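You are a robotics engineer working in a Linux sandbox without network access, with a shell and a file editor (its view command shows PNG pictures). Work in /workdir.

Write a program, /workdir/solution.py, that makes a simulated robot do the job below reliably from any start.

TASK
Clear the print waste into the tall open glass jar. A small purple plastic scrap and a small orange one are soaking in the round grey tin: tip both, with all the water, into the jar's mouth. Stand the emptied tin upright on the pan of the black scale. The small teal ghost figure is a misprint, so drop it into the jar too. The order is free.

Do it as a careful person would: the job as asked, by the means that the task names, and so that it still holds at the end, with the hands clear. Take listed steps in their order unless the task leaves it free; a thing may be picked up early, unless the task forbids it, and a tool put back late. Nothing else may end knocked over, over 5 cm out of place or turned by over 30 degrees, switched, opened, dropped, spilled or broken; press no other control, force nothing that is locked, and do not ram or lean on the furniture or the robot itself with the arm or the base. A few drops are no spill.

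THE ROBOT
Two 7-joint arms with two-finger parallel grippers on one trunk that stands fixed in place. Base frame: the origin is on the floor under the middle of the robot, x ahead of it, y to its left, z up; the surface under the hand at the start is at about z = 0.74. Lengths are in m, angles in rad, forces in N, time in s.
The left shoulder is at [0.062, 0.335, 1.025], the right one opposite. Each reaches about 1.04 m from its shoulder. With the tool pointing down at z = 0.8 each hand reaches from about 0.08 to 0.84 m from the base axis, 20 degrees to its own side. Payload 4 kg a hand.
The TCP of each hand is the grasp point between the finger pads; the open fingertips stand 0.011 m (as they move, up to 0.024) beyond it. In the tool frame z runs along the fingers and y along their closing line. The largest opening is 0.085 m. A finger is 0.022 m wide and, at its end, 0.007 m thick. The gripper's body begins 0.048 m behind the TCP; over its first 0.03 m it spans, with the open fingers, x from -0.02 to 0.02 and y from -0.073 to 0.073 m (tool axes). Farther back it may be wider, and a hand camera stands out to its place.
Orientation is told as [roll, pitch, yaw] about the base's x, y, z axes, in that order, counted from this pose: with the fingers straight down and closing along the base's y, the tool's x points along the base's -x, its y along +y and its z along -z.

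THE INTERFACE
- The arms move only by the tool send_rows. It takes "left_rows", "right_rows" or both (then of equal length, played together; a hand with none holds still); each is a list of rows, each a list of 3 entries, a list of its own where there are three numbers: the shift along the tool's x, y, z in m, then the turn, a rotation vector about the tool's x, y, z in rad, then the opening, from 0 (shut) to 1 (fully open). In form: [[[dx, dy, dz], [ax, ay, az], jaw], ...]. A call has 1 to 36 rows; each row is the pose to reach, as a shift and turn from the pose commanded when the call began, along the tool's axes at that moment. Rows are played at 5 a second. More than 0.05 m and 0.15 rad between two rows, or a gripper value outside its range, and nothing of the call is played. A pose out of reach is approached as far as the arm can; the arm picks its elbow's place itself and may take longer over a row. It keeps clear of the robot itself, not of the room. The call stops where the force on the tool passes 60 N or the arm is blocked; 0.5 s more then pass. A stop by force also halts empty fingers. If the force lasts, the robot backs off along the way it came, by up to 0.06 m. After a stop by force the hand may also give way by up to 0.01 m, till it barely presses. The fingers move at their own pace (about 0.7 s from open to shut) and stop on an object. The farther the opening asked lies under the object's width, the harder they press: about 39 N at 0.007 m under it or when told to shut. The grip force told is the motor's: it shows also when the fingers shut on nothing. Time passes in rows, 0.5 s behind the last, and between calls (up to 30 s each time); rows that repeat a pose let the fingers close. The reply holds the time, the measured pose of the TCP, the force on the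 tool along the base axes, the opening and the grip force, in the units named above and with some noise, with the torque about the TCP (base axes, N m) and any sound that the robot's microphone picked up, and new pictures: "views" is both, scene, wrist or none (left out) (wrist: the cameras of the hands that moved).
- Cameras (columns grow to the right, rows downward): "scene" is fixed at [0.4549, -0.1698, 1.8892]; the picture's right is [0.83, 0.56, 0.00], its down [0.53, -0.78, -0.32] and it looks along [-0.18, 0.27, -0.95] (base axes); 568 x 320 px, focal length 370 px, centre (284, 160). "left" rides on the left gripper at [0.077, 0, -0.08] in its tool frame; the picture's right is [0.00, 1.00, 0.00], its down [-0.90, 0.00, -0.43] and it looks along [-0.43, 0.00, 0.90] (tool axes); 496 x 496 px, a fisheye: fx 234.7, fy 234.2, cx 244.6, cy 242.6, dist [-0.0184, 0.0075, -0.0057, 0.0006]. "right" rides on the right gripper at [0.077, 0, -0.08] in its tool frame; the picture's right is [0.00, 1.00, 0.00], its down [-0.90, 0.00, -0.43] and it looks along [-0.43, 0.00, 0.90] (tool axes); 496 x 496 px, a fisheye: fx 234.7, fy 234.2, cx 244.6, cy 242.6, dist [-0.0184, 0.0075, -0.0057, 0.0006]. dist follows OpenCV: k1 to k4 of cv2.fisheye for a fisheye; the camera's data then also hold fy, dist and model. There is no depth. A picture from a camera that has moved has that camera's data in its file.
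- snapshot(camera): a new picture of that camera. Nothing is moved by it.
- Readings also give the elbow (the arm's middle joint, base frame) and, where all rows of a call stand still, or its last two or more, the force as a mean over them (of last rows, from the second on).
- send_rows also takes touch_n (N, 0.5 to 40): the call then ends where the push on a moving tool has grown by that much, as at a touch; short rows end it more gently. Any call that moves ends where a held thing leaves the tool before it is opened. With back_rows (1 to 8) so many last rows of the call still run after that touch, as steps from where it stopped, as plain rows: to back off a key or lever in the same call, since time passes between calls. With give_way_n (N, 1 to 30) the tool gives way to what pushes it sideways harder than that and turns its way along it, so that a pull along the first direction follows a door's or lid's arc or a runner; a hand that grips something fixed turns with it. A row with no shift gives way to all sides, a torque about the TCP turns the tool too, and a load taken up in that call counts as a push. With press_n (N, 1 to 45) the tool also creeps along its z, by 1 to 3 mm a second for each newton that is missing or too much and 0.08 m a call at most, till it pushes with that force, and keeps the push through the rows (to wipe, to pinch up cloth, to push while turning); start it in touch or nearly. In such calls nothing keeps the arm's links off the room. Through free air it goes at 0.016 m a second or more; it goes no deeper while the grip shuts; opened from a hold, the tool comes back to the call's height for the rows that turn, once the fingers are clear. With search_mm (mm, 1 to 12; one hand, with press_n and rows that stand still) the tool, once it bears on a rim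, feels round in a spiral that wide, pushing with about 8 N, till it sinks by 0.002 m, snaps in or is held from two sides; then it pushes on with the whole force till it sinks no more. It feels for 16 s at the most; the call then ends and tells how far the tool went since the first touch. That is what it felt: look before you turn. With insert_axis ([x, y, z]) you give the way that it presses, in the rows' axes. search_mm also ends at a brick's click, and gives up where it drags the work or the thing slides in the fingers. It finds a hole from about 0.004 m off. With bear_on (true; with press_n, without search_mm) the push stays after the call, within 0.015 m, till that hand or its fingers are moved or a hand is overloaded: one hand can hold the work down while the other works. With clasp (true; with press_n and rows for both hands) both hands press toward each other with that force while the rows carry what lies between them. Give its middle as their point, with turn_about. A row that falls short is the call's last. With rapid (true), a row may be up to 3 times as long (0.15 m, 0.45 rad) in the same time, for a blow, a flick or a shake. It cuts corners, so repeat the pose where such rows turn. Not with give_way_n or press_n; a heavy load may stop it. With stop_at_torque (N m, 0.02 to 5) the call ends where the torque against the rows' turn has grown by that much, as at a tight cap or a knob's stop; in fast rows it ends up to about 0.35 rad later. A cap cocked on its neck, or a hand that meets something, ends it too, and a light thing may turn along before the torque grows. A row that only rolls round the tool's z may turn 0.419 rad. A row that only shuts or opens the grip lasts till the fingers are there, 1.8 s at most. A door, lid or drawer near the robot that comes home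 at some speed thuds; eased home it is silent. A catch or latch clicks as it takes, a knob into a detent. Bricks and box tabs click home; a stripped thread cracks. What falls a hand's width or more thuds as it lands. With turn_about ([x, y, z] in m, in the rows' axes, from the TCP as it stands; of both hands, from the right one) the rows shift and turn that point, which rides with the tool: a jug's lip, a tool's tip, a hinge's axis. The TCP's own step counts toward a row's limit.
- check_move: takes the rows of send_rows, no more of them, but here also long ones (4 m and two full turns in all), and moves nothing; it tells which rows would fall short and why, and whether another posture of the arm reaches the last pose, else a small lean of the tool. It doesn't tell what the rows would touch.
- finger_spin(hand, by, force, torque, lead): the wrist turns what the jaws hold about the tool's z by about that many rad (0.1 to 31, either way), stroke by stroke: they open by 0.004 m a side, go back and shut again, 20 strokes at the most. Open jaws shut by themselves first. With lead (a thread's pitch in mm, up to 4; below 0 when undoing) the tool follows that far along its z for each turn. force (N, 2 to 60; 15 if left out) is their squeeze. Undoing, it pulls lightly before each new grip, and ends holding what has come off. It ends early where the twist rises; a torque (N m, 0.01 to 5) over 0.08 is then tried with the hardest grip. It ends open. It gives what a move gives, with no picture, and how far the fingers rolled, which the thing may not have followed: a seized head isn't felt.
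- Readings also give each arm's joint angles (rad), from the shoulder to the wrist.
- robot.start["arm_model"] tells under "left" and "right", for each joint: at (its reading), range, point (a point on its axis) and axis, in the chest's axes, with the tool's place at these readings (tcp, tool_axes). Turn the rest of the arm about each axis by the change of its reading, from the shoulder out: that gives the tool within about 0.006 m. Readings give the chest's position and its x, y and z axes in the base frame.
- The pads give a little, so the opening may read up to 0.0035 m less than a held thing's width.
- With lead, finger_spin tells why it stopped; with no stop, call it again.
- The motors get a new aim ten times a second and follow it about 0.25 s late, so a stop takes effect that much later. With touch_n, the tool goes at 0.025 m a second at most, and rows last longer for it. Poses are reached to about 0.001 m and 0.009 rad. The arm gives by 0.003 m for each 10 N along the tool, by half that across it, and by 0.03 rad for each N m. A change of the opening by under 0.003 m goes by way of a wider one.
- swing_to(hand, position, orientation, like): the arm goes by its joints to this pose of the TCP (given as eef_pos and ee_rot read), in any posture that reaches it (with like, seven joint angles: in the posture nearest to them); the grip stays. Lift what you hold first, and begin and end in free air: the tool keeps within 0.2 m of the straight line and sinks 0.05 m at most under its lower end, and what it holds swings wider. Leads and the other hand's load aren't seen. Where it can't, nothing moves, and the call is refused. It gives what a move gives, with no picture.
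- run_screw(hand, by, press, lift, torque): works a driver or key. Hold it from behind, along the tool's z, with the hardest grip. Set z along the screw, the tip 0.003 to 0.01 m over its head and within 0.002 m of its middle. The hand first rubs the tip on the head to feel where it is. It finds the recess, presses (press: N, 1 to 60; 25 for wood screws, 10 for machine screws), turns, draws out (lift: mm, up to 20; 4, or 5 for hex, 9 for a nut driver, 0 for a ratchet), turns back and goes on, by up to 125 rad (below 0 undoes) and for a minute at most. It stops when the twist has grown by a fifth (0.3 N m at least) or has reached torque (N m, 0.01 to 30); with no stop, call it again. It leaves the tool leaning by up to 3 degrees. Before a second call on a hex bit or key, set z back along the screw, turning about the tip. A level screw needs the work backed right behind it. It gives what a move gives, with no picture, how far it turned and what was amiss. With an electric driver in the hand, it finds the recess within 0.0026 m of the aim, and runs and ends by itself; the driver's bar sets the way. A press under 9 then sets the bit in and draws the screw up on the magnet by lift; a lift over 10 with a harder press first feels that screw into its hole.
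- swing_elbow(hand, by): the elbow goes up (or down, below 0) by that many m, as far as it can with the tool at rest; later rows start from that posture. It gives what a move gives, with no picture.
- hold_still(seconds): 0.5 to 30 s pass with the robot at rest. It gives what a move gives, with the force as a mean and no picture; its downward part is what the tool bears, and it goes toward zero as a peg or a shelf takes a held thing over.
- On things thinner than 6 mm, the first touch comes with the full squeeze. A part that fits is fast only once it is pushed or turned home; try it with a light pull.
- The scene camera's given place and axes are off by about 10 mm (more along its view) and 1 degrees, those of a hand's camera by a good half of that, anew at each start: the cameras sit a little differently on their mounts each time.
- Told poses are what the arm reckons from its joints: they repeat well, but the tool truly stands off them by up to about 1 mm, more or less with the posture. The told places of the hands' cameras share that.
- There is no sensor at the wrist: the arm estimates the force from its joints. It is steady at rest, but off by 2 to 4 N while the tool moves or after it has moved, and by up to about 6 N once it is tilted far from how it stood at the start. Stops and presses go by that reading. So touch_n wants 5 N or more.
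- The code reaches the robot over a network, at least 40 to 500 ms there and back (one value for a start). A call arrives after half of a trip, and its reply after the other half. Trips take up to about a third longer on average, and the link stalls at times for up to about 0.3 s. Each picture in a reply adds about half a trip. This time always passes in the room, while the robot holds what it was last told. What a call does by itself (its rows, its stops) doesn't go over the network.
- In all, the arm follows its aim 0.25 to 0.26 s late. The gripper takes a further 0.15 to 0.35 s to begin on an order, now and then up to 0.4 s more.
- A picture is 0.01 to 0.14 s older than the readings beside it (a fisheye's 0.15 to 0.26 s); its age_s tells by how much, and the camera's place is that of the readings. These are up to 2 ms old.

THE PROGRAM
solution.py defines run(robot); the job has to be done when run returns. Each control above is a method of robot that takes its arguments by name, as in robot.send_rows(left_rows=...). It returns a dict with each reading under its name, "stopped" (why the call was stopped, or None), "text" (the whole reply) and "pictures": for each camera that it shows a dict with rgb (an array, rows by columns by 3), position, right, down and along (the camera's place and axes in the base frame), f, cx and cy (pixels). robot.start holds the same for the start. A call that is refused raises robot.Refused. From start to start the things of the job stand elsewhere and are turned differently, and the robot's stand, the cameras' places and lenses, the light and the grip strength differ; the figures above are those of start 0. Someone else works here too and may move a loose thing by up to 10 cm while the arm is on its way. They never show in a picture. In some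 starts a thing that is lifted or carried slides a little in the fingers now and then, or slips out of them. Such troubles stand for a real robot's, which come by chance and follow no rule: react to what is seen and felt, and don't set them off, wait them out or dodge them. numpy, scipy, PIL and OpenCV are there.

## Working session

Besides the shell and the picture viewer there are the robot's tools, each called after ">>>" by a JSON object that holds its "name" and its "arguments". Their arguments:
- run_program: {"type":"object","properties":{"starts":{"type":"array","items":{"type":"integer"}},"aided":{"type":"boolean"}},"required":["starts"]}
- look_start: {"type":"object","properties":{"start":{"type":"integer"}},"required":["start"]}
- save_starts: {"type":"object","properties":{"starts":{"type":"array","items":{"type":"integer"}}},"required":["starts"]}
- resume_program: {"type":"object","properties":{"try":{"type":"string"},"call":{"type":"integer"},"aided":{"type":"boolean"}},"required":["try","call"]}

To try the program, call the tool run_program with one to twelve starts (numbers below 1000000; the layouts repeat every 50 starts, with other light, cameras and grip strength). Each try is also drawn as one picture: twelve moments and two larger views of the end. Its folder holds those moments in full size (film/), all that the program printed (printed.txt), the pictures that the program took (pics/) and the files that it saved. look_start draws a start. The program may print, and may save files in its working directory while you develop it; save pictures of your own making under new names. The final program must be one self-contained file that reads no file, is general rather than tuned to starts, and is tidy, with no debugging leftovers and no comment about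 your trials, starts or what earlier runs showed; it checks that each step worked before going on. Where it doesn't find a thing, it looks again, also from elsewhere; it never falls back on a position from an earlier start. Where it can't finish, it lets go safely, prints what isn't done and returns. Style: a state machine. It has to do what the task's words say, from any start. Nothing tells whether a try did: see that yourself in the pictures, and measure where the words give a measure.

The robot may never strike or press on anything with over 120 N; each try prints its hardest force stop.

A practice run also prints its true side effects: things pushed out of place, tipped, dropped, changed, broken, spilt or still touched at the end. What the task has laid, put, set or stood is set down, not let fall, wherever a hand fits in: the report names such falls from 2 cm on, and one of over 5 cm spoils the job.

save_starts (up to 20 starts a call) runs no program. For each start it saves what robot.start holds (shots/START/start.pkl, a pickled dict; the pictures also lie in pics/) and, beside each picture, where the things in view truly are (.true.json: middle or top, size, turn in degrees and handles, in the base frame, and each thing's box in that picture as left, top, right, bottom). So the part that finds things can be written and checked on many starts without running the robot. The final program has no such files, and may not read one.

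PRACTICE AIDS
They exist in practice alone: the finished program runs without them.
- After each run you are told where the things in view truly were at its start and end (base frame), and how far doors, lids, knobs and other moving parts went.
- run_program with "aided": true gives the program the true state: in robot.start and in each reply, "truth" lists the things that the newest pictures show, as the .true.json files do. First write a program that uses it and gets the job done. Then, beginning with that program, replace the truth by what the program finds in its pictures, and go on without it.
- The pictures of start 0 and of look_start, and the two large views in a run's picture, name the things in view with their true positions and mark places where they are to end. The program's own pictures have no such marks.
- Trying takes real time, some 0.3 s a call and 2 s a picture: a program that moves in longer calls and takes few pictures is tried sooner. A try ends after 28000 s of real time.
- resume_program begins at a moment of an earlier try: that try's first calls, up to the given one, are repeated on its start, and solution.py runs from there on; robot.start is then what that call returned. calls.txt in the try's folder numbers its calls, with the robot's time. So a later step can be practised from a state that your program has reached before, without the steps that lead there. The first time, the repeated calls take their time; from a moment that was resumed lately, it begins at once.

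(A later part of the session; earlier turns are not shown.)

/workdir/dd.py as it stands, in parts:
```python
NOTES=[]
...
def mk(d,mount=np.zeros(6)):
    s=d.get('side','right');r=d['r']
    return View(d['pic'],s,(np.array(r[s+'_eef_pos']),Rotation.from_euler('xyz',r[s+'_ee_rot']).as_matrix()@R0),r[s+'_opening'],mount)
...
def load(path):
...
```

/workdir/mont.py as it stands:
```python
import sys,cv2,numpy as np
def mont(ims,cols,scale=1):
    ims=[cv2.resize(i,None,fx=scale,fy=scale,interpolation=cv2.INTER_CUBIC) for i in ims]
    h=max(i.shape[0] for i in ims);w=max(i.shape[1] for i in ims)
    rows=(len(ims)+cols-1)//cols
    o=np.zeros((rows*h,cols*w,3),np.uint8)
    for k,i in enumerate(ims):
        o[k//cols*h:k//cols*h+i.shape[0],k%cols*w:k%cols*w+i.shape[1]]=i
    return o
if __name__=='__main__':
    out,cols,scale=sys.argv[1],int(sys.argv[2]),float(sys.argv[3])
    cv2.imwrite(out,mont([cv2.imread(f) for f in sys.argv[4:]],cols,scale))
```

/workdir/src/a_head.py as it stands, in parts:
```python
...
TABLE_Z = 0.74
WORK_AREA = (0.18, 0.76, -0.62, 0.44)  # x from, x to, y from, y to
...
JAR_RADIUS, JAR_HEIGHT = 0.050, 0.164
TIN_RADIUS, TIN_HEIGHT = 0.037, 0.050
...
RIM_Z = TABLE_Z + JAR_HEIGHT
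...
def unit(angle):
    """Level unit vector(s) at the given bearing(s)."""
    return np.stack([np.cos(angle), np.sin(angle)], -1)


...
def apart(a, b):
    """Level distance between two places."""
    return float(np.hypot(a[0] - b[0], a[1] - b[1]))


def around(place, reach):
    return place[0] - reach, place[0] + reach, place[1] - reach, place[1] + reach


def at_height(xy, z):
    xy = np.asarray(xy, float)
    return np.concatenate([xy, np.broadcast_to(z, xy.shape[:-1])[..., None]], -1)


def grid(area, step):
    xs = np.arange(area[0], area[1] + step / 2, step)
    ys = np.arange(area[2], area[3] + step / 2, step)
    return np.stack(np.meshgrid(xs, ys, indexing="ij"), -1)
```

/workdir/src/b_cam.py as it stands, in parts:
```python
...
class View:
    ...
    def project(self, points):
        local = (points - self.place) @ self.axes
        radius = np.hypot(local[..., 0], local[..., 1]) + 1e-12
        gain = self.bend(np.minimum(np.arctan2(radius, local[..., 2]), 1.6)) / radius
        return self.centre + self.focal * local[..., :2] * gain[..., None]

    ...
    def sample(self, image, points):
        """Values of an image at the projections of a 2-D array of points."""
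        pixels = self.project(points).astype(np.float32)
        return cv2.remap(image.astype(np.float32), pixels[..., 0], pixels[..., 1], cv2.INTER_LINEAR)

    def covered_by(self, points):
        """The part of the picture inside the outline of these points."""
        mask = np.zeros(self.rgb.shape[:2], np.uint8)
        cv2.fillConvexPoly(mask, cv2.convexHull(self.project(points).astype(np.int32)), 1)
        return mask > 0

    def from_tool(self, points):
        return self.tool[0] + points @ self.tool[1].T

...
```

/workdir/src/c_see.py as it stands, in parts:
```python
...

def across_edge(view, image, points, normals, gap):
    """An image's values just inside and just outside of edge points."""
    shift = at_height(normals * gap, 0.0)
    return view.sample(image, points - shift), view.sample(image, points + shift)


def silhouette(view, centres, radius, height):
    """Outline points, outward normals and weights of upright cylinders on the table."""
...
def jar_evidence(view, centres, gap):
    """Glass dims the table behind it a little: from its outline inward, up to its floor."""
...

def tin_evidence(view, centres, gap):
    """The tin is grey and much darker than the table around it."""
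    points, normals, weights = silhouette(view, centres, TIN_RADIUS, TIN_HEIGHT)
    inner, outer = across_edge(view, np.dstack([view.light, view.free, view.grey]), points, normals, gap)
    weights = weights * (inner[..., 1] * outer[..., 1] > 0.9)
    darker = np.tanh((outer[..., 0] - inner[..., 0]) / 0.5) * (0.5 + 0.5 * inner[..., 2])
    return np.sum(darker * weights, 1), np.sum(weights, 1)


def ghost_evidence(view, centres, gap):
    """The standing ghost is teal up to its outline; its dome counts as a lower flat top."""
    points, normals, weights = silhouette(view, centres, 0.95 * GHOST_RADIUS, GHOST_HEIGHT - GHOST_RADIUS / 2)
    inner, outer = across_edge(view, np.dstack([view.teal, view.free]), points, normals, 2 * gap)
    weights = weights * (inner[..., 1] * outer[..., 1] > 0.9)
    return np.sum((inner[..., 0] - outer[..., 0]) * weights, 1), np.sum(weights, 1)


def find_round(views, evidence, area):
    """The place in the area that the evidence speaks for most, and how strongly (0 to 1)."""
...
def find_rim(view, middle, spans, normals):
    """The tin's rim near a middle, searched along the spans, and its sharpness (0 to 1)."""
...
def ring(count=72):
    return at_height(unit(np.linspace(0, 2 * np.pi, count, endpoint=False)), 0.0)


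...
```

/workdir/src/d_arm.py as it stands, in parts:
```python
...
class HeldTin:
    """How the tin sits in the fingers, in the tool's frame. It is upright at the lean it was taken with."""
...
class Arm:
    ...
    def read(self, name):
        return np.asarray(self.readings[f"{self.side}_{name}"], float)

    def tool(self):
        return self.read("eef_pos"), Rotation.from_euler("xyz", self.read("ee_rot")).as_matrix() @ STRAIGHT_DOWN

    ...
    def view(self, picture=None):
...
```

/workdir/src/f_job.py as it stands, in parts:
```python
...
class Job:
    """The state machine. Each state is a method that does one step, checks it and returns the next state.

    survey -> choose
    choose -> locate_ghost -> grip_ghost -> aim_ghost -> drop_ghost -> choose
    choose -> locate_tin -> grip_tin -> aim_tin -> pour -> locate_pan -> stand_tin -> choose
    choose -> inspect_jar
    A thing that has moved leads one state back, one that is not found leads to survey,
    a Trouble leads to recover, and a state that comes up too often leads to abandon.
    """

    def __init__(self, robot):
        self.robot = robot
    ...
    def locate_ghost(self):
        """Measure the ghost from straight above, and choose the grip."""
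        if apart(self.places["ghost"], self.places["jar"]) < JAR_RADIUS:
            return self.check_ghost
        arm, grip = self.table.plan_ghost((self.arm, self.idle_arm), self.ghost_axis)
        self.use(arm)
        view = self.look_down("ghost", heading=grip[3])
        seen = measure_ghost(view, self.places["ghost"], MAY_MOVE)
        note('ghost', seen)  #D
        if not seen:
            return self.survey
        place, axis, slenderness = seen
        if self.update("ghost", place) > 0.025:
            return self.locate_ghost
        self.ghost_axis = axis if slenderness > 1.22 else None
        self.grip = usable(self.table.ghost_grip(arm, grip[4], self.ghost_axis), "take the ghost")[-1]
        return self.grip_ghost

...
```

>>> {"name": "run_program", "arguments": {"starts": [8,17,14], "aided": true}}

```text
start 8: the program ran to its end; ended at 41 s after 25 calls; force stops 0; side effects: small ghost is still touched; picture: runs/010_start8/film.png
truly, at the start (base frame, m): broken-off print support middle [0.48, 0.0, 0.759], turned -90.0 degrees; glass storage jar middle [0.435, 0.154, 0.822], turned -119.0 degrees; scrap tin middle [0.48, 0.0, 0.765], turned -90.0 degrees; postal scale pan top [0.768, 0.25, 0.758], turned -90.0 degrees; small ghost figurine middle [0.558, -0.312, 0.769], turned -163.0 degrees
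truly, at the end (base frame, m): broken-off print support middle [0.48, 0.0, 0.759], turned -90.0 degrees; glass storage jar middle [0.435, 0.154, 0.822], turned -119.0 degrees; scrap tin middle [0.48, 0.0, 0.765], turned -90.0 degrees; postal scale pan top [0.768, 0.25, 0.758], turned -90.0 degrees; small ghost figurine middle [0.558, -0.311, 0.769], turned -163.0 degrees; ghost charm middle [0.641, -0.335, 0.741], turned -72.0 degrees; order card middle [0.66, -0.24, 0.74], turned -90.0 degrees; candle charm middle [0.694, -0.341, 0.741], turned -120.0 degrees; key of the turntable middle [0.655, -0.45, 0.757], slid to -0.0 (shut 0.0, open 0.002); spider charm middle [0.639, -0.145, 0.741], turned -102.0 degrees; ink pad middle [0.769, -0.308, 0.747], turned -90.0 degrees; rubber stamp middle [0.74, -0.19, 0.779], turned -90.0 degrees; display turntable middle [0.732, -0.45, 0.753], turned -90.0 degrees; moon charm middle [0.647, -0.097, 0.741], turned -110.0 degrees; turntable plate middle [0.75, -0.45, 0.771], turned to -0.0 degrees (shut 0.0, open 360.0); marker pen cap middle [0.697, -0.098, 0.749], turned 4.0 degrees
truly, parts that move: key of the turntable slides from 0 (shut) to 2 (open) mm: -0 at the start, -0 to -0 on the way, -0 at the end; turntable plate turns from 0 (shut) to 360 (open) degrees: -0 at the start, -0 to -0 on the way, -0 at the end

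start 17: the program ran to its end; ended at 171 s after 113 calls; force stops 0; side effects: small ghost broken; picture: runs/010_start17/film.png
truly, at the start (base frame, m): broken-off print support middle [0.48, -0.05, 0.759], turned -90.0 degrees; glass storage jar middle [0.496, 0.206, 0.822], turned 89.0 degrees; scrap tin middle [0.48, -0.05, 0.765], turned -90.0 degrees; postal scale pan top [0.768, 0.2, 0.758], turned -90.0 degrees; small ghost figurine middle [0.478, -0.232, 0.769], turned 180.0 degrees
truly, at the end (base frame, m): broken-off print support middle [0.48, -0.05, 0.759], turned -90.0 degrees; glass storage jar middle [0.496, 0.206, 0.822], turned 89.0 degrees; scrap tin middle [0.48, -0.05, 0.765], turned -90.0 degrees; postal scale pan top [0.768, 0.2, 0.758], turned -90.0 degrees; small ghost figurine middle [7.34, -15.9, -59.973], turned -64.0 degrees; spider charm middle [0.639, -0.194, 0.741], turned -102.0 degrees; order card middle [0.664, -0.288, 0.74], turned -93.0 degrees; ghost charm middle [0.641, -0.385, 0.741], turned -72.0 degrees; moon charm middle [0.647, -0.147, 0.741], turned -110.0 degrees; rose charm middle [0.635, -0.095, 0.741], turned -50.0 degrees; marker pen cap middle [0.697, -0.148, 0.749], turned 4.0 degrees; candle charm middle [0.694, -0.391, 0.741], turned -120.0 degrees; rubber stamp middle [0.74, -0.24, 0.779], turned -90.0 degrees; bat charm middle [0.641, -0.047, 0.741], turned -80.0 degrees; key of the turntable middle [0.655, -0.5, 0.757], slid to -0.0 (shut 0.0, open 0.002); marker pen middle [0.693, -0.094, 0.749], turned 4.0 degrees
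truly, parts that move: key of the turntable slides from 0 (shut) to 2 (open) mm: -0 at the start, -0 to -0 on the way, -0 at the end; print key of the label printer slides from 0 (shut) to 2 (open) mm: -0 at the start, -0 to -0 on the way, -0 at the end

start 14: the program ran to its end; ended at 338 s after 196 calls; force stops 0; side effects: none; picture: runs/010_start14/film.png
truly, at the start (base frame, m): broken-off print support middle [0.48, -0.1, 0.759], turned -90.0 degrees; glass storage jar middle [0.401, 0.137, 0.822], turned 115.0 degrees; scrap tin middle [0.48, -0.1, 0.765], turned -90.0 degrees; postal scale pan top [0.768, 0.15, 0.758], turned -90.0 degrees; small ghost figurine middle [0.42, -0.338, 0.769], turned -155.0 degrees
truly, at the end (base frame, m): broken-off print support middle [0.481, -0.098, 0.759], turned -90.0 degrees; glass storage jar middle [0.401, 0.137, 0.822], turned 115.0 degrees; scrap tin middle [0.482, -0.096, 0.765], turned -90.0 degrees; postal scale pan top [0.768, 0.15, 0.758], turned -90.0 degrees; small ghost figurine middle [0.421, -0.196, 0.756], turned 130.0 degrees; spider charm middle [0.639, -0.244, 0.741], turned -102.0 degrees; moon charm middle [0.647, -0.197, 0.741], turned -110.0 degrees; rose charm middle [0.635, -0.145, 0.741], turned -50.0 degrees; order card middle [0.675, -0.342, 0.74], turned -88.0 degrees; marker pen cap middle [0.697, -0.198, 0.749], turned 4.0 degrees; ghost charm middle [0.641, -0.435, 0.741], turned -72.0 degrees; bat charm middle [0.641, -0.097, 0.741], turned -80.0 degrees; rubber stamp middle [0.731, -0.274, 0.779], turned -91.0 degrees; marker pen middle [0.693, -0.144, 0.749], turned 4.0 degrees; candle charm middle [0.694, -0.441, 0.741], turned -120.0 degrees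; printed pumpkin middle [0.655, -0.02, 0.767], turned -90.0 degrees
truly, parts that move: key of the turntable slides from 0 (shut) to 2 (open) mm: -0 at the start, -0 to -0 on the way, -0 at the end; print key of the label printer slides from 0 (shut) to 2 (open) mm: -0 at the start, -0 to -0 on the way, -0 at the end; ink pad lid turns from 0 (shut) to 180 (open) degrees: 180 at the start, 180 to 180 on the way, 180 at the end
```

```bash
cd /workdir && grep -oE 'o0\.0[0-4].*' runs/010_start8/log.txt | tr -s ' ' | tr '\n' '|'; echo; for s in 17 14; do grep -B1 -A2 DROP runs/010_start$s/log.txt | grep -oE '(o0\.0.*|DROP.*|MOVED.*)' | tr -s ' '| tr '\n' '|'; echo; done
```

```text
o0.0439 g0 ghost@[-1 0 -2] t0|o0.0403 g4 ghost@[-1 -1 -2] t0|o0.0403 g7 ghost@[-1 -1 -2] t0|o0.0403 g11 ghost@[-1 -1 -2] t0|o0.0403 g16 ghost@[-1 -1 -2] t0|o0.0403 g20 ghost@[-1 -1 -2] t0|o0.0403 g25 ghost@[-1 -1 -2] t0|o0.0403 g25 ghost@[-1 -1 -2] t0|o0.0403 g33 ghost@[-1 -1 -2] t0|o0.0403 g41 ghost@[-1 -1 -2] t0|o0.0403 g41 ghost@[-1 -1 -2] t0|o0.0403 g42 ghost@[-1 -1 -2] t0|o0.0403 g41 ghost@[-1 -1 -2] t0|
o0.0400 g20 ghost@[ 1 0 -3] t0|DROP 0.140|o0.0853 g0 thud MOVED ghost [ 0.41 -0.222 0.756] t97|o0.0853 g0 |o0.0364 g26 ghost@[ 0 1 11] t97|DROP 0.155|o0.0853 g0 MOVED ghost [ 0.646 -0.233 0.756] t99|o0.0853 g0 |o0.0364 g25 ghost@[ 2 0 10] t96|DROP 0.170|o0.0853 g0 thud MOVED ghost [ 0.628 -0.239 0.756] t97|o0.0853 g0 |o0.0364 g25 ghost@[ 0 0 12] t96|DROP 0.180|o0.0853 g0 crash, thud MOVED ghost [ 7.34 -15.9 -59.973] t18|
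o0.0400 g21 ghost@[ 0 -2 -2] t0|DROP 0.140|o0.0848 g0 thud MOVED ghost [ 0.415 -0.222 0.756] t96|o0.0848 g0 |o0.0365 g22 ghost@[ 0 -1 12] t96|DROP 0.155|o0.0851 g0 thud MOVED ghost [ 0.585 -0.275 0.769] t0|o0.0851 g0 |o0.0403 g22 ghost@[-1 0 -2] t0|DROP 0.170|o0.0851 g0 thud MOVED ghost [ 0.366 -0.306 0.756] t96|o0.0851 g0 |o0.0365 g22 ghost@[ 1 0 11] t97|DROP 0.180|o0.0851 g0 thud MOVED ghost [ 0.705 -0.305 0.757] t99|o0.0851 g0 |o0.0355 g20 ghost@[-4 0 10] t97|DROP 0.220|o0.0851 g0 thud MOVED ghost [ 0.42 -0.197 0.756] t97 MOVED tin [ 0.482 -0.096 0.765] t0|
```

```bash
cd /workdir && grep -h stopped runs/010*/log.txt | tr -s ' ' | cut -c1-200; cat > mkset.py <<'E'
from dd import *
S=[]
for p in sorted(sum([glob.glob('runs/'+a+'*') for a in sys.argv[1:]],[])):
    for i,d in enumerate(load(p)):
        if i<30:
            S.append(dict(run=p[5:],i=i,tag=d['tag'],side=d['side'],pic=d['pic'],r=d['r'],truth=d['truth'],tin=d['tin'],mount=np.r_[d['v'].told_axes.T@(d['v'].place-d['v'].told_place),Rotation.from_matrix(d['v'].told_axes.T@d['v'].axes).as_rotvec()]))
pickle.dump(S,open('v/set.pkl','wb'));print(len(S))
E
python3 mkset.py 007 008 009
cat >> dd.py <<'E'
def dataset(tags):
    for d in pickle.load(open('/workdir/v/set.pkl','rb')):
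        if d['tag'] in tags:
            v=d['v']=mk(d,d['mount'])
            if d['tin']:
                t=d['held']=HeldTin(d['tin'][0]);t.rim=d['tin'][1]
                v.free&=~v.covered_by(v.from_tool(t.rim+1.1*TIN_RADIUS*t.normals))
            yield d
E
cat > t10.py <<'E'
from dd import *
R=[]
for d in dataset(('aim_tin','aim_ghost','check_ghost','drop_ghost')):
    c=np.array(d['truth']['jar']['centre'][:2]);v=d['v']
    j,s=find_round([v],jar_evidence,around(c,0.004))
    cells=grid(around(c,0.12),0.005).reshape(-1,2);cells=cells[np.linalg.norm(cells-c,axis=1)>0.02]
    a,b=jar_evidence(v,cells,0.004);F=[find_round([v],jar_evidence,around(q,0.001)) for q in cells[np.argsort(-a/(b+10))[:6]]];f,fs=max(F,key=lambda x:x[1])
    R.append((s-fs,s,fs,apart(j,c)*1000,d,j,f))
R.sort(key=lambda r:r[0]);ims=[]
for tag in('aim_tin','aim_ghost','check_ghost','drop_ghost'):
    X=np.array([r[:4] for r in R if r[4]['tag']==tag]);print(tag,len(X),'margin',np.percentile(X[:,0],[0,10,50]).round(2),'true',np.percentile(X[:,1],[0,10,50]).round(2),'false',np.percentile(X[:,2],[50,90,100]).round(2),'err',np.percentile(X[:,3],[50,100]).round(1))
for r in [r for r in R if r[4]['tag'] in sys.argv[1:]][:8]:
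    d=r[4];v=d['v'];im=v.rgb[...,::-1].copy();im[~(v.bare&v.free)]//=2
    for q,col in((r[5],(0,200,0)),(r[6],(0,0,255))):
        for x in v.project(silhouette(v,q[None],JAR_RADIUS,JAR_HEIGHT)[0])[0]: cv2.circle(im,tuple(np.rint(x).astype(int).tolist()),1,col,-1)
    im=im[:330,50:450].copy();cv2.putText(im,f"{d['run']} {d['tag']} {r[1]:.2f}/{r[2]:.2f}",(5,320),0,0.55,(0,255,255),1);ims.append(im)
if ims: cv2.imwrite('v/a.png',mont(ims,4))
E
python3 t10.py aim_tin aim_ghost
```

```text
596
aim_tin 22 margin [0.02 0.18 0.31] true [0.48 0.51 0.65] false [0.32 0.41 0.49] err [2.6 4.3]
aim_ghost 21 margin [0.05 0.14 0.28] true [0.48 0.54 0.67] false [0.34 0.46 0.6 ] err [2.2 4.7]
check_ghost 49 margin [-0.22 -0.08  0.19] true [0.13 0.21 0.52] false [0.27 0.42 0.48] err [1.1 6. ]
drop_ghost 21 margin [-0.12  0.08  0.19] true [0.36 0.48 0.63] false [0.4  0.5  0.55] err [2.5 5.4]
```

View /workdir/v/a.png

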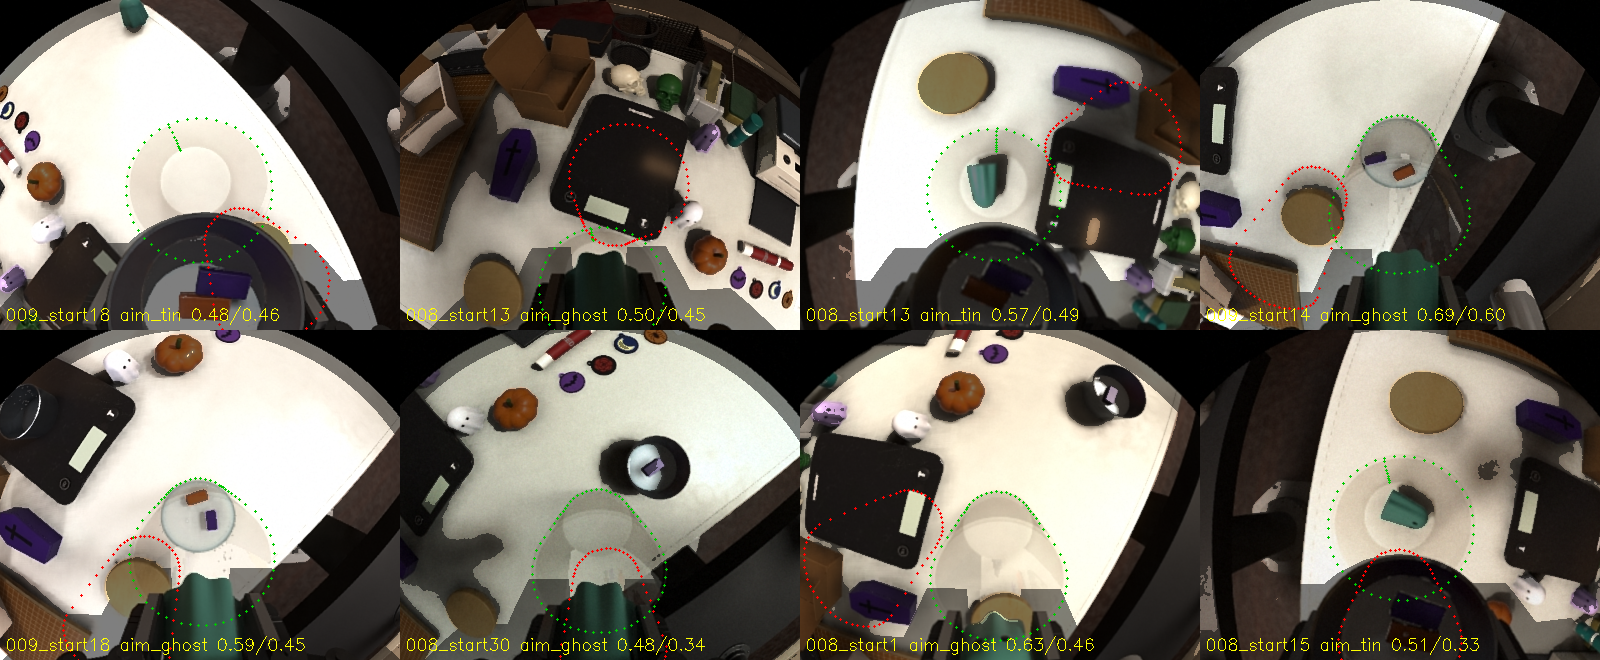

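```bash
cd /workdir && cat > t11.py <<'E'
from dd import *
np.set_printoptions(precision=0,suppress=True,linewidth=250)
rs=np.arange(0.040,0.0561,0.001)
print('r',rs*1000)
for name,tags,z,wet in(('rim',('aim_tin','check_ghost'),RIM_Z,None),('dry floor',('aim_tin',),TABLE_Z+0.005,False),('wet',('check_ghost','aim_ghost','inspect_jar'),TABLE_Z+0.012,True)):
    P=[];runs=set()
    for d in dataset(tags):
        if wet and not d['run'].startswith('009') or d['run'] in runs: continue
        runs.add(d['run'])
        c=np.array(d['truth']['jar']['centre'][:2]);v=d['v']
        pts=np.r_[c,z]+rs[:,None,None]*ring()
        ok=(v.sample(v.bare&v.free,pts)>0.9)[[0,1,-2,-1]].all(0)
        if ok.sum()>15:
            L=v.sample(v.light,pts)[:,ok];P.append(np.median(L-L[-1],1))
    print(name,len(P));print(np.array(P[:9])*1000)
E
python3 t11.py
```

```text
r [40. 41. 42. 43. 44. 45. 46. 47. 48. 49. 50. 51. 52. 53. 54. 55. 56.]
rim 22
[[-126. -121. -118. -119. -113. -111. -113. -109.  -89.  -52.  -33.  -21.   -6.   -1.    2.    2.    0.]
 [-163. -159. -155. -150. -147. -141. -110.  -74.  -54.  -38.  -19.   -2.    1.    2.    1.    2.    0.]
 [-126. -127. -126. -124. -120. -109.  -99.  -82.  -48.  -25.  -15.   -9.   -1.    0.    0.    0.    0.]
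 [-166. -161. -158. -154. -150. -145. -126. -105.  -64.  -44.  -27.   -9.   -2.    2.    2.    1.    0.]
 [-153. -149. -148. -148. -146. -141. -127. -116.  -67.  -38.  -34.  -15.   -2.    2.    2.    2.    0.]
 [-131. -132. -131. -129. -121. -110.  -90.  -72.  -41.  -25.  -14.   -3.    3.    3.    4.    2.    0.]
 [-171. -171. -168. -163. -162. -158. -156. -144. -107.  -64.  -49.  -29.   -7.   -2.   -1.   -0.    0.]
 [-166. -161. -159. -154. -151. -149. -130.  -91.  -55.  -46.  -31.  -10.    1.    0.    2.    3.    0.]
 [-158. -155. -156. -151. -149. -139. -108.  -79.  -50.  -36.  -17.    0.    1.    1.    2.    2.    0.]]
dry floor 22
[[ 24.  29.  35.  42.  48.  55.  47.  32.  16.   0. -10. -13. -18. -15. -11.  -5.   0.]
 [ 50.  55.  60.  64.  62.  54.  42.  25.   2. -13. -18. -19. -17. -13.  -8.  -4.   0.]
 [ 52.  57.  62.  66.  69.  66.  53.  30.   7. -13. -19. -20. -16. -13.  -8.  -4.   0.]
 [ 43.  53.  64.  70.  69.  53.  25.   1. -16. -23. -22. -19. -14. -10.  -6.  -3.   0.]
 [ 38.  43.  46.  50.  50.  44.  30.  10.  -9. -23. -27. -26. -22. -16. -10.  -5.   0.]
 [ 43.  49.  56.  52.  44.  23.   2. -16. -22. -23. -20. -19. -18. -14.  -9.  -5.   0.]
 [ 23.  29.  38.  49.  58.  37.  11. -12. -24. -29. -29. -26. -20. -14.  -9.  -4.   0.]
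 [ 49.  56.  60.  68.  72.  68.  54.  29.   4. -15. -21. -20. -17. -12.  -8.  -4.   0.]
 [ 61.  70.  74.  81.  80.  79.  73.  48.  16.  -8. -20. -20. -17. -12.  -7.  -3.   0.]]
wet 7
[[-169. -173. -175. -184. -196. -229. -245. -276. -231. -166.  -91.  -53.  -26.  -11.   -5.   -2.    0.]
 [-319. -329. -347. -377. -424. -423. -347. -282. -273. -160.  -72.  -32.  -18.   -9.   -6.   -3.    0.]
 [-205. -207. -220. -231. -238. -250. -253. -221. -165. -102.  -52.  -22.   -7.   -3.   -1.   -1.    0.]
 [ -84.  -93. -108. -137. -177. -227. -251. -234. -177. -116.  -73.  -40.  -19.  -11.   -6.   -3.    0.]
 [-145. -167. -189. -223. -263. -301. -300. -295. -249. -163.  -86.  -43.  -24.  -11.   -5.   -3.    0.]
 [-228. -239. -246. -264. -289. -313. -331. -299. -231. -150.  -84.  -38.  -18.  -11.   -6.   -2.    0.]
 [-118. -128. -146. -171. -204. -248. -269. -267. -220. -151.  -93.  -45.  -20.   -7.   -3.   -1.    0.]]
```

```bash
cd /workdir && cat > t12.py <<'E'
from dd import *
import dd
DS=list(dataset(('aim_tin','aim_ghost','check_ghost')));seen=set();DS=[d for d in DS if (d['run'],d['tag']) not in seen and not seen.add((d['run'],d['tag']))]
old=jar_evidence
def make(extra,far,sat,unseen,slope):
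  def jar_evidence(view, centres, gap):
    layers = np.dstack([view.light, view.bare & view.free])
    near = gap + extra
    def profile(points, normals):
        light, table = np.moveaxis([view.sample(layers, points + at_height(normals * shift, 0.0)) for shift in (-near-far, -near, 0, near, near+far)], -1, 0)
        step = light[3]-light[1]
        soft = slope*(np.maximum(light[4]-light[3],0)+np.maximum(light[1]-light[0],0))
        return np.tanh((step-soft)/sat), np.tanh((np.minimum(light[0],light[4])-light[2])/sat), (table.min(0) > 0.9)
    points, normals, weights = silhouette(view, centres, 0.97*JAR_RADIUS, JAR_HEIGHT)
    wall, _, wall_seen = profile(points, normals)
    floor_points = at_height(centres[:, None] + 0.93 * JAR_RADIUS * normals[:, :48:2], TABLE_Z + 0.008)
    share = (view.place[2] - RIM_Z) / (view.place[2] - TABLE_Z)
    at_mouth = view.place[:2] + share * (floor_points[..., :2] - view.place[:2])
    in_mouth = np.linalg.norm(at_mouth - centres[:, None], axis=-1) < 0.9 * JAR_RADIUS
    dry, wet, floor_seen = profile(floor_points, -normals[:, :48:2])
    fw = in_mouth*floor_seen
    seen = np.sum(wall_seen * weights, 1) + np.sum(fw, 1)
    return (np.sum(wall *wall_seen* weights, 1) + np.maximum(np.sum(dry * fw, 1),np.sum(wet*fw,1)), seen+unseen*(weights.sum(1)+in_mouth.sum(1)-seen))
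  return jar_evidence
def test(ev):
    R=[]
    for d in DS:
        c=np.array(d['truth']['jar']['centre'][:2]);v=d['v']
        j,s=find_round([v],ev,around(c,0.001))
        cells=grid(around(c+0.0025,0.12),0.005).reshape(-1,2);a,b=ev(v,cells,0.004);sc=a/(b+10);far=np.linalg.norm(cells-c,axis=1)>0.02
        fs=max(find_round([v],ev,around(q,0.001))[1] for q in cells[far][np.argsort(-sc[far])[:3]])
        R.append((s-fs,s,fs,apart(j,c)*1000,sc[~far].max()-sc[far].max(),d['tag']))
    for tag in('aim_tin','aim_ghost','check_ghost'):
        X=np.array([r[:5] for r in R if r[5]==tag]);print('  ',tag,'margin',np.percentile(X[:,0],[0,10,50]).round(2),'true',np.percentile(X[:,1],[0,10,50]).round(2),'false',np.percentile(X[:,2],[50,100]).round(2),'err',np.percentile(X[:,3],[50,100]).round(1),'rough',np.percentile(X[:,4],[0,10]).round(2))
for par in eval(sys.argv[1]):
    print(par);test(make(*par))
E
time python3 t12.py "[(0.001,0.003,0.04,0.3,1),(0.0015,0.004,0.04,0.2,1),(0.001,0.004,0.06,0.3,0.7),(0.002,0.004,0.03,0.2,1.3)]"
```

```text
(0.001, 0.003, 0.04, 0.3, 1)
   aim_tin margin [0.36 0.38 0.54] true [0.49 0.54 0.66] false [0.13 0.22] err [1.1 3.4] rough [0.04 0.2 ]
   aim_ghost margin [0.09 0.29 0.42] true [0.23 0.46 0.52] false [0.11 0.24] err [1.1 3.8] rough [-0.05  0.06]
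   check_ghost margin [0.39 0.48 0.64] true [0.46 0.58 0.72] false [0.08 0.18] err [1.4 2.5] rough [0.2  0.31]
(0.0015, 0.004, 0.04, 0.2, 1)
   aim_tin margin [0.39 0.42 0.59] true [0.53 0.57 0.7 ] false [0.13 0.21] err [1.  3.2] rough [0.08 0.21]
   aim_ghost margin [0.07 0.27 0.42] true [0.25 0.5  0.57] false [0.16 0.25] err [1.1 4.3] rough [-0.05  0.12]
   check_ghost margin [0.42 0.49 0.68] true [0.48 0.62 0.77] false [0.07 0.19] err [1.6 2.5] rough [0.27 0.31]
(0.001, 0.004, 0.06, 0.3, 0.7)
   aim_tin margin [0.32 0.34 0.5 ] true [0.46 0.5  0.61] false [0.13 0.22] err [1.1 3.4] rough [0.07 0.22]
   aim_ghost margin [0.05 0.25 0.39] true [0.21 0.44 0.51] false [0.14 0.24] err [1.1 3.9] rough [-0.04  0.07]
   check_ghost margin [0.31 0.41 0.59] true [0.39 0.56 0.69] false [0.09 0.22] err [1.4 2.5] rough [0.24 0.28]
(0.002, 0.004, 0.03, 0.2, 1.3)
   aim_tin margin [0.41 0.43 0.61] true [0.56 0.57 0.72] false [0.11 0.19] err [1.5 3.5] rough [0.18 0.25]
   aim_ghost margin [0.06 0.28 0.43] true [0.25 0.5  0.59] false [0.15 0.25] err [1.1 4.2] rough [-0.04  0.14]
   check_ghost margin [0.49 0.55 0.71] true [0.53 0.61 0.78] false [0.05 0.14] err [1.6 2.7] rough [0.28 0.33]
real	0m43.779s
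user	0m43.881s
sys	0m0.775s
```

```bash
cd /workdir && python3 - <<'E'
p='src/c_see.py';s=open(p).read()
a=s.index('def jar_evidence');b=s.index('def tin_evidence')
s=s[:a]+'''def jar_evidence(view, centres, gap):
    """Glass dims the table behind it a little, from its outline up to its floor; water adds a dark ring there."""
    layers = np.dstack([view.light, view.bare & view.free])

    def edge(points, normals):
        """How much of a sharp step (not a shadow's slope) and of a dark line there is, and where it is seen."""
        shifts = np.array([-gap - 0.006, -gap - 0.002, 0.0, gap + 0.002, gap + 0.006])
        light, table = np.moveaxis(across_edge(view, layers, points, normals, shifts), -1, 0)
        slope = np.maximum(light[1] - light[0], 0) + np.maximum(light[4] - light[3], 0)
        return (np.tanh((light[3] - light[1] - 1.3 * slope) / 0.03),
                np.tanh((np.minimum(light[0], light[4]) - light[2]) / 0.03), table.min(0) > 0.9)

    points, normals, weights = silhouette(view, centres, 0.97 * JAR_RADIUS, JAR_HEIGHT)
    wall, _, wall_seen = edge(points, normals)
    floor = at_height(centres[:, None] + 0.93 * JAR_RADIUS * normals[:, :48:2], TABLE_Z + 0.008)
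    share = (view.place[2] - RIM_Z) / (view.place[2] - TABLE_Z)
    at_mouth = view.place[:2] + share * (floor[..., :2] - view.place[:2])
    in_mouth = np.linalg.norm(at_mouth - centres[:, None], axis=-1) < 0.9 * JAR_RADIUS
    dry, wet, floor_seen = edge(floor, -normals[:, :48:2])
    support = np.sum(wall * wall_seen * weights, 1) + np.sum(np.array([dry, wet]) * floor_seen * in_mouth, 2).max(0)
    return support, np.sum(np.maximum(wall_seen, 0.2) * weights, 1) + np.sum(np.maximum(floor_seen, 0.2) * in_mouth, 1)


'''+s[b:]
s=s.replace('''def across_edge(view, image, points, normals, gap):
    """An image's values just inside and just outside of edge points."""
    shift = at_height(normals * gap, 0.0)
    return view.sample(image, points - shift), view.sample(image, points + shift)
''','''def across_edge(view, image, points, normals, shifts):
    """An image's values at these distances outside of edge points."""
    return np.array([view.sample(image, points + at_height(normals * shift, 0.0)) for shift in shifts])
''')
s=s.replace("points, normals, gap)\n    weights","points, normals, (-gap, gap))\n    weights").replace("points, normals, 2 * gap)","points, normals, (-2 * gap, 2 * gap))")
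open(p,'w').write(s)
E
cat > t13.py <<'E'
from dd import *
np.set_printoptions(precision=2,suppress=True,linewidth=250)
from collections import defaultdict
R=defaultdict(list);SV=defaultdict(list)
for d in dataset(('survey','locate_tin','grip_tin','aim_tin','pour','locate_pan','stand_tin')):
    v=d['v'];tag=d['tag'];c=np.array(d['truth']['tin']['centre'])
    if tag=='survey':
        if d['i']<8: SV[d['run']].append(d)
        continue
    if tag=='grip_tin': tag+='_at' if v.tool[0][2]<0.79 else '_pre'
    if d['tin']:
        t=d['held'];ax=v.tool[1];tr=c+0.025*ax@t.up;sp=0.025*np.array([t.forward,t.up])@ax.T
        m,s=find_rim(v,tr+0.005*ax@t.forward,sp,t.normals@ax.T);f=find_rim(v,tr+0.02*ax[:,1],sp,t.normals@ax.T)[1]
        e=(m-tr)@ax;R[tag].append((s,f,e@t.forward*1000,e@t.up*1000))
    else:
        m,s=find_rim(v,c+[0.004,0.004,0.025],0.03*np.eye(3)[:2],ring());f=max(find_rim(v,c+np.r_[0.06*unit(a),0.025],0.03*np.eye(3)[:2],ring())[1] for a in(0,1.57,3.14,4.7))
        h=np.arctan2(v.tool[1][0,1],-v.tool[1][1,1]);A=np.array([unit(h),unit(h+np.pi/2)])*1000
        R[tag].append((s,f,*(A@(m-c)[:2])))
        if tag!='stand_tin':
            m,s=find_round([v],tin_evidence,around(c+0.002,0.12));R[tag+' outline'].append((s,NOTES[-1][-1],*(A@(m-c[:2]))))
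for run,D in SV.items():
    for k,ev in(('jar',jar_evidence),('tin',tin_evidence)):
        t=time.time();m,s=find_round([d['v'] for d in D],ev,WORK_AREA);R['survey '+k].append((s,NOTES[-1][-1],apart(m,D[-1]['truth'][k]['centre'])*1000,time.time()-t))
for k,X in R.items():
    X=np.array(X);print(k,len(X),'true',np.percentile(X[:,0],[0,10,50]),'false',np.percentile(X[:,1],[50,90,100]),'e1',np.percentile(X[:,2],[0,50,100]),'e2',np.percentile(X[:,3],[0,50,100]))
E
time python3 t13.py
```

```text
locate_tin 23 true [0.8  0.83 0.88] false [0.24 0.29 0.35] e1 [-1.91 -0.38  1.89] e2 [-3.19 -0.29  0.96]
locate_tin outline 23 true [0.47 0.5  0.56] false [0.12 0.15 0.16] e1 [-2.94 -0.53  3.2 ] e2 [-3.2  -0.13  2.23]
grip_tin_pre 23 true [0.68 0.7  0.8 ] false [0.36 0.46 0.52] e1 [-2.8  -0.74  2.11] e2 [-3.74 -0.39  1.36]
grip_tin_pre outline 23 true [0.32 0.44 0.5 ] false [0.21 0.26 0.28] e1 [-4.03 -1.23  1.09] e2 [-2.71  0.25  2.56]
grip_tin_at 23 true [0.52 0.62 0.82] false [0.41 0.46 0.51] e1 [-1.93 -0.46  1.8 ] e2 [-3.37 -0.63  1.22]
grip_tin_at outline 23 true [0.35 0.39 0.53] false [0.18 0.21 0.28] e1 [-2.11  0.2   5.58] e2 [-6.88  0.07  5.13]
aim_tin 22 true [0.55 0.64 0.73] false [0.35 0.39 0.42] e1 [-4.13 -1.12  2.94] e2 [-4.19  0.56  9.69]
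pour 66 true [0.55 0.59 0.74] false [0.33 0.41 0.44] e1 [-3.44 -0.06  3.81] e2 [-4.12 -0.09  5.31]
locate_pan 22 true [0.56 0.64 0.69] false [0.39 0.44 0.45] e1 [-3.69  0.22  2.38] e2 [-4.12  0.22  4.87]
stand_tin 20 true [0.53 0.68 0.82] false [0.45 0.48 0.51] e1 [-3.96 -0.42  2.02] e2 [-2.51 -0.86  1.65]
survey jar 22 true [0.35 0.41 0.52] false [0.   0.03 0.05] e1 [0.   1.12 2.5 ] e2 [7.58 7.91 8.53]
survey tin 22 true [0.32 0.33 0.35] false [0.22 0.23 0.25] e1 [0.   1.12 4.03] e2 [2.47 2.71 4.34]
real	6m29.551s
user	6m0.125s
sys	0m25.498s
```

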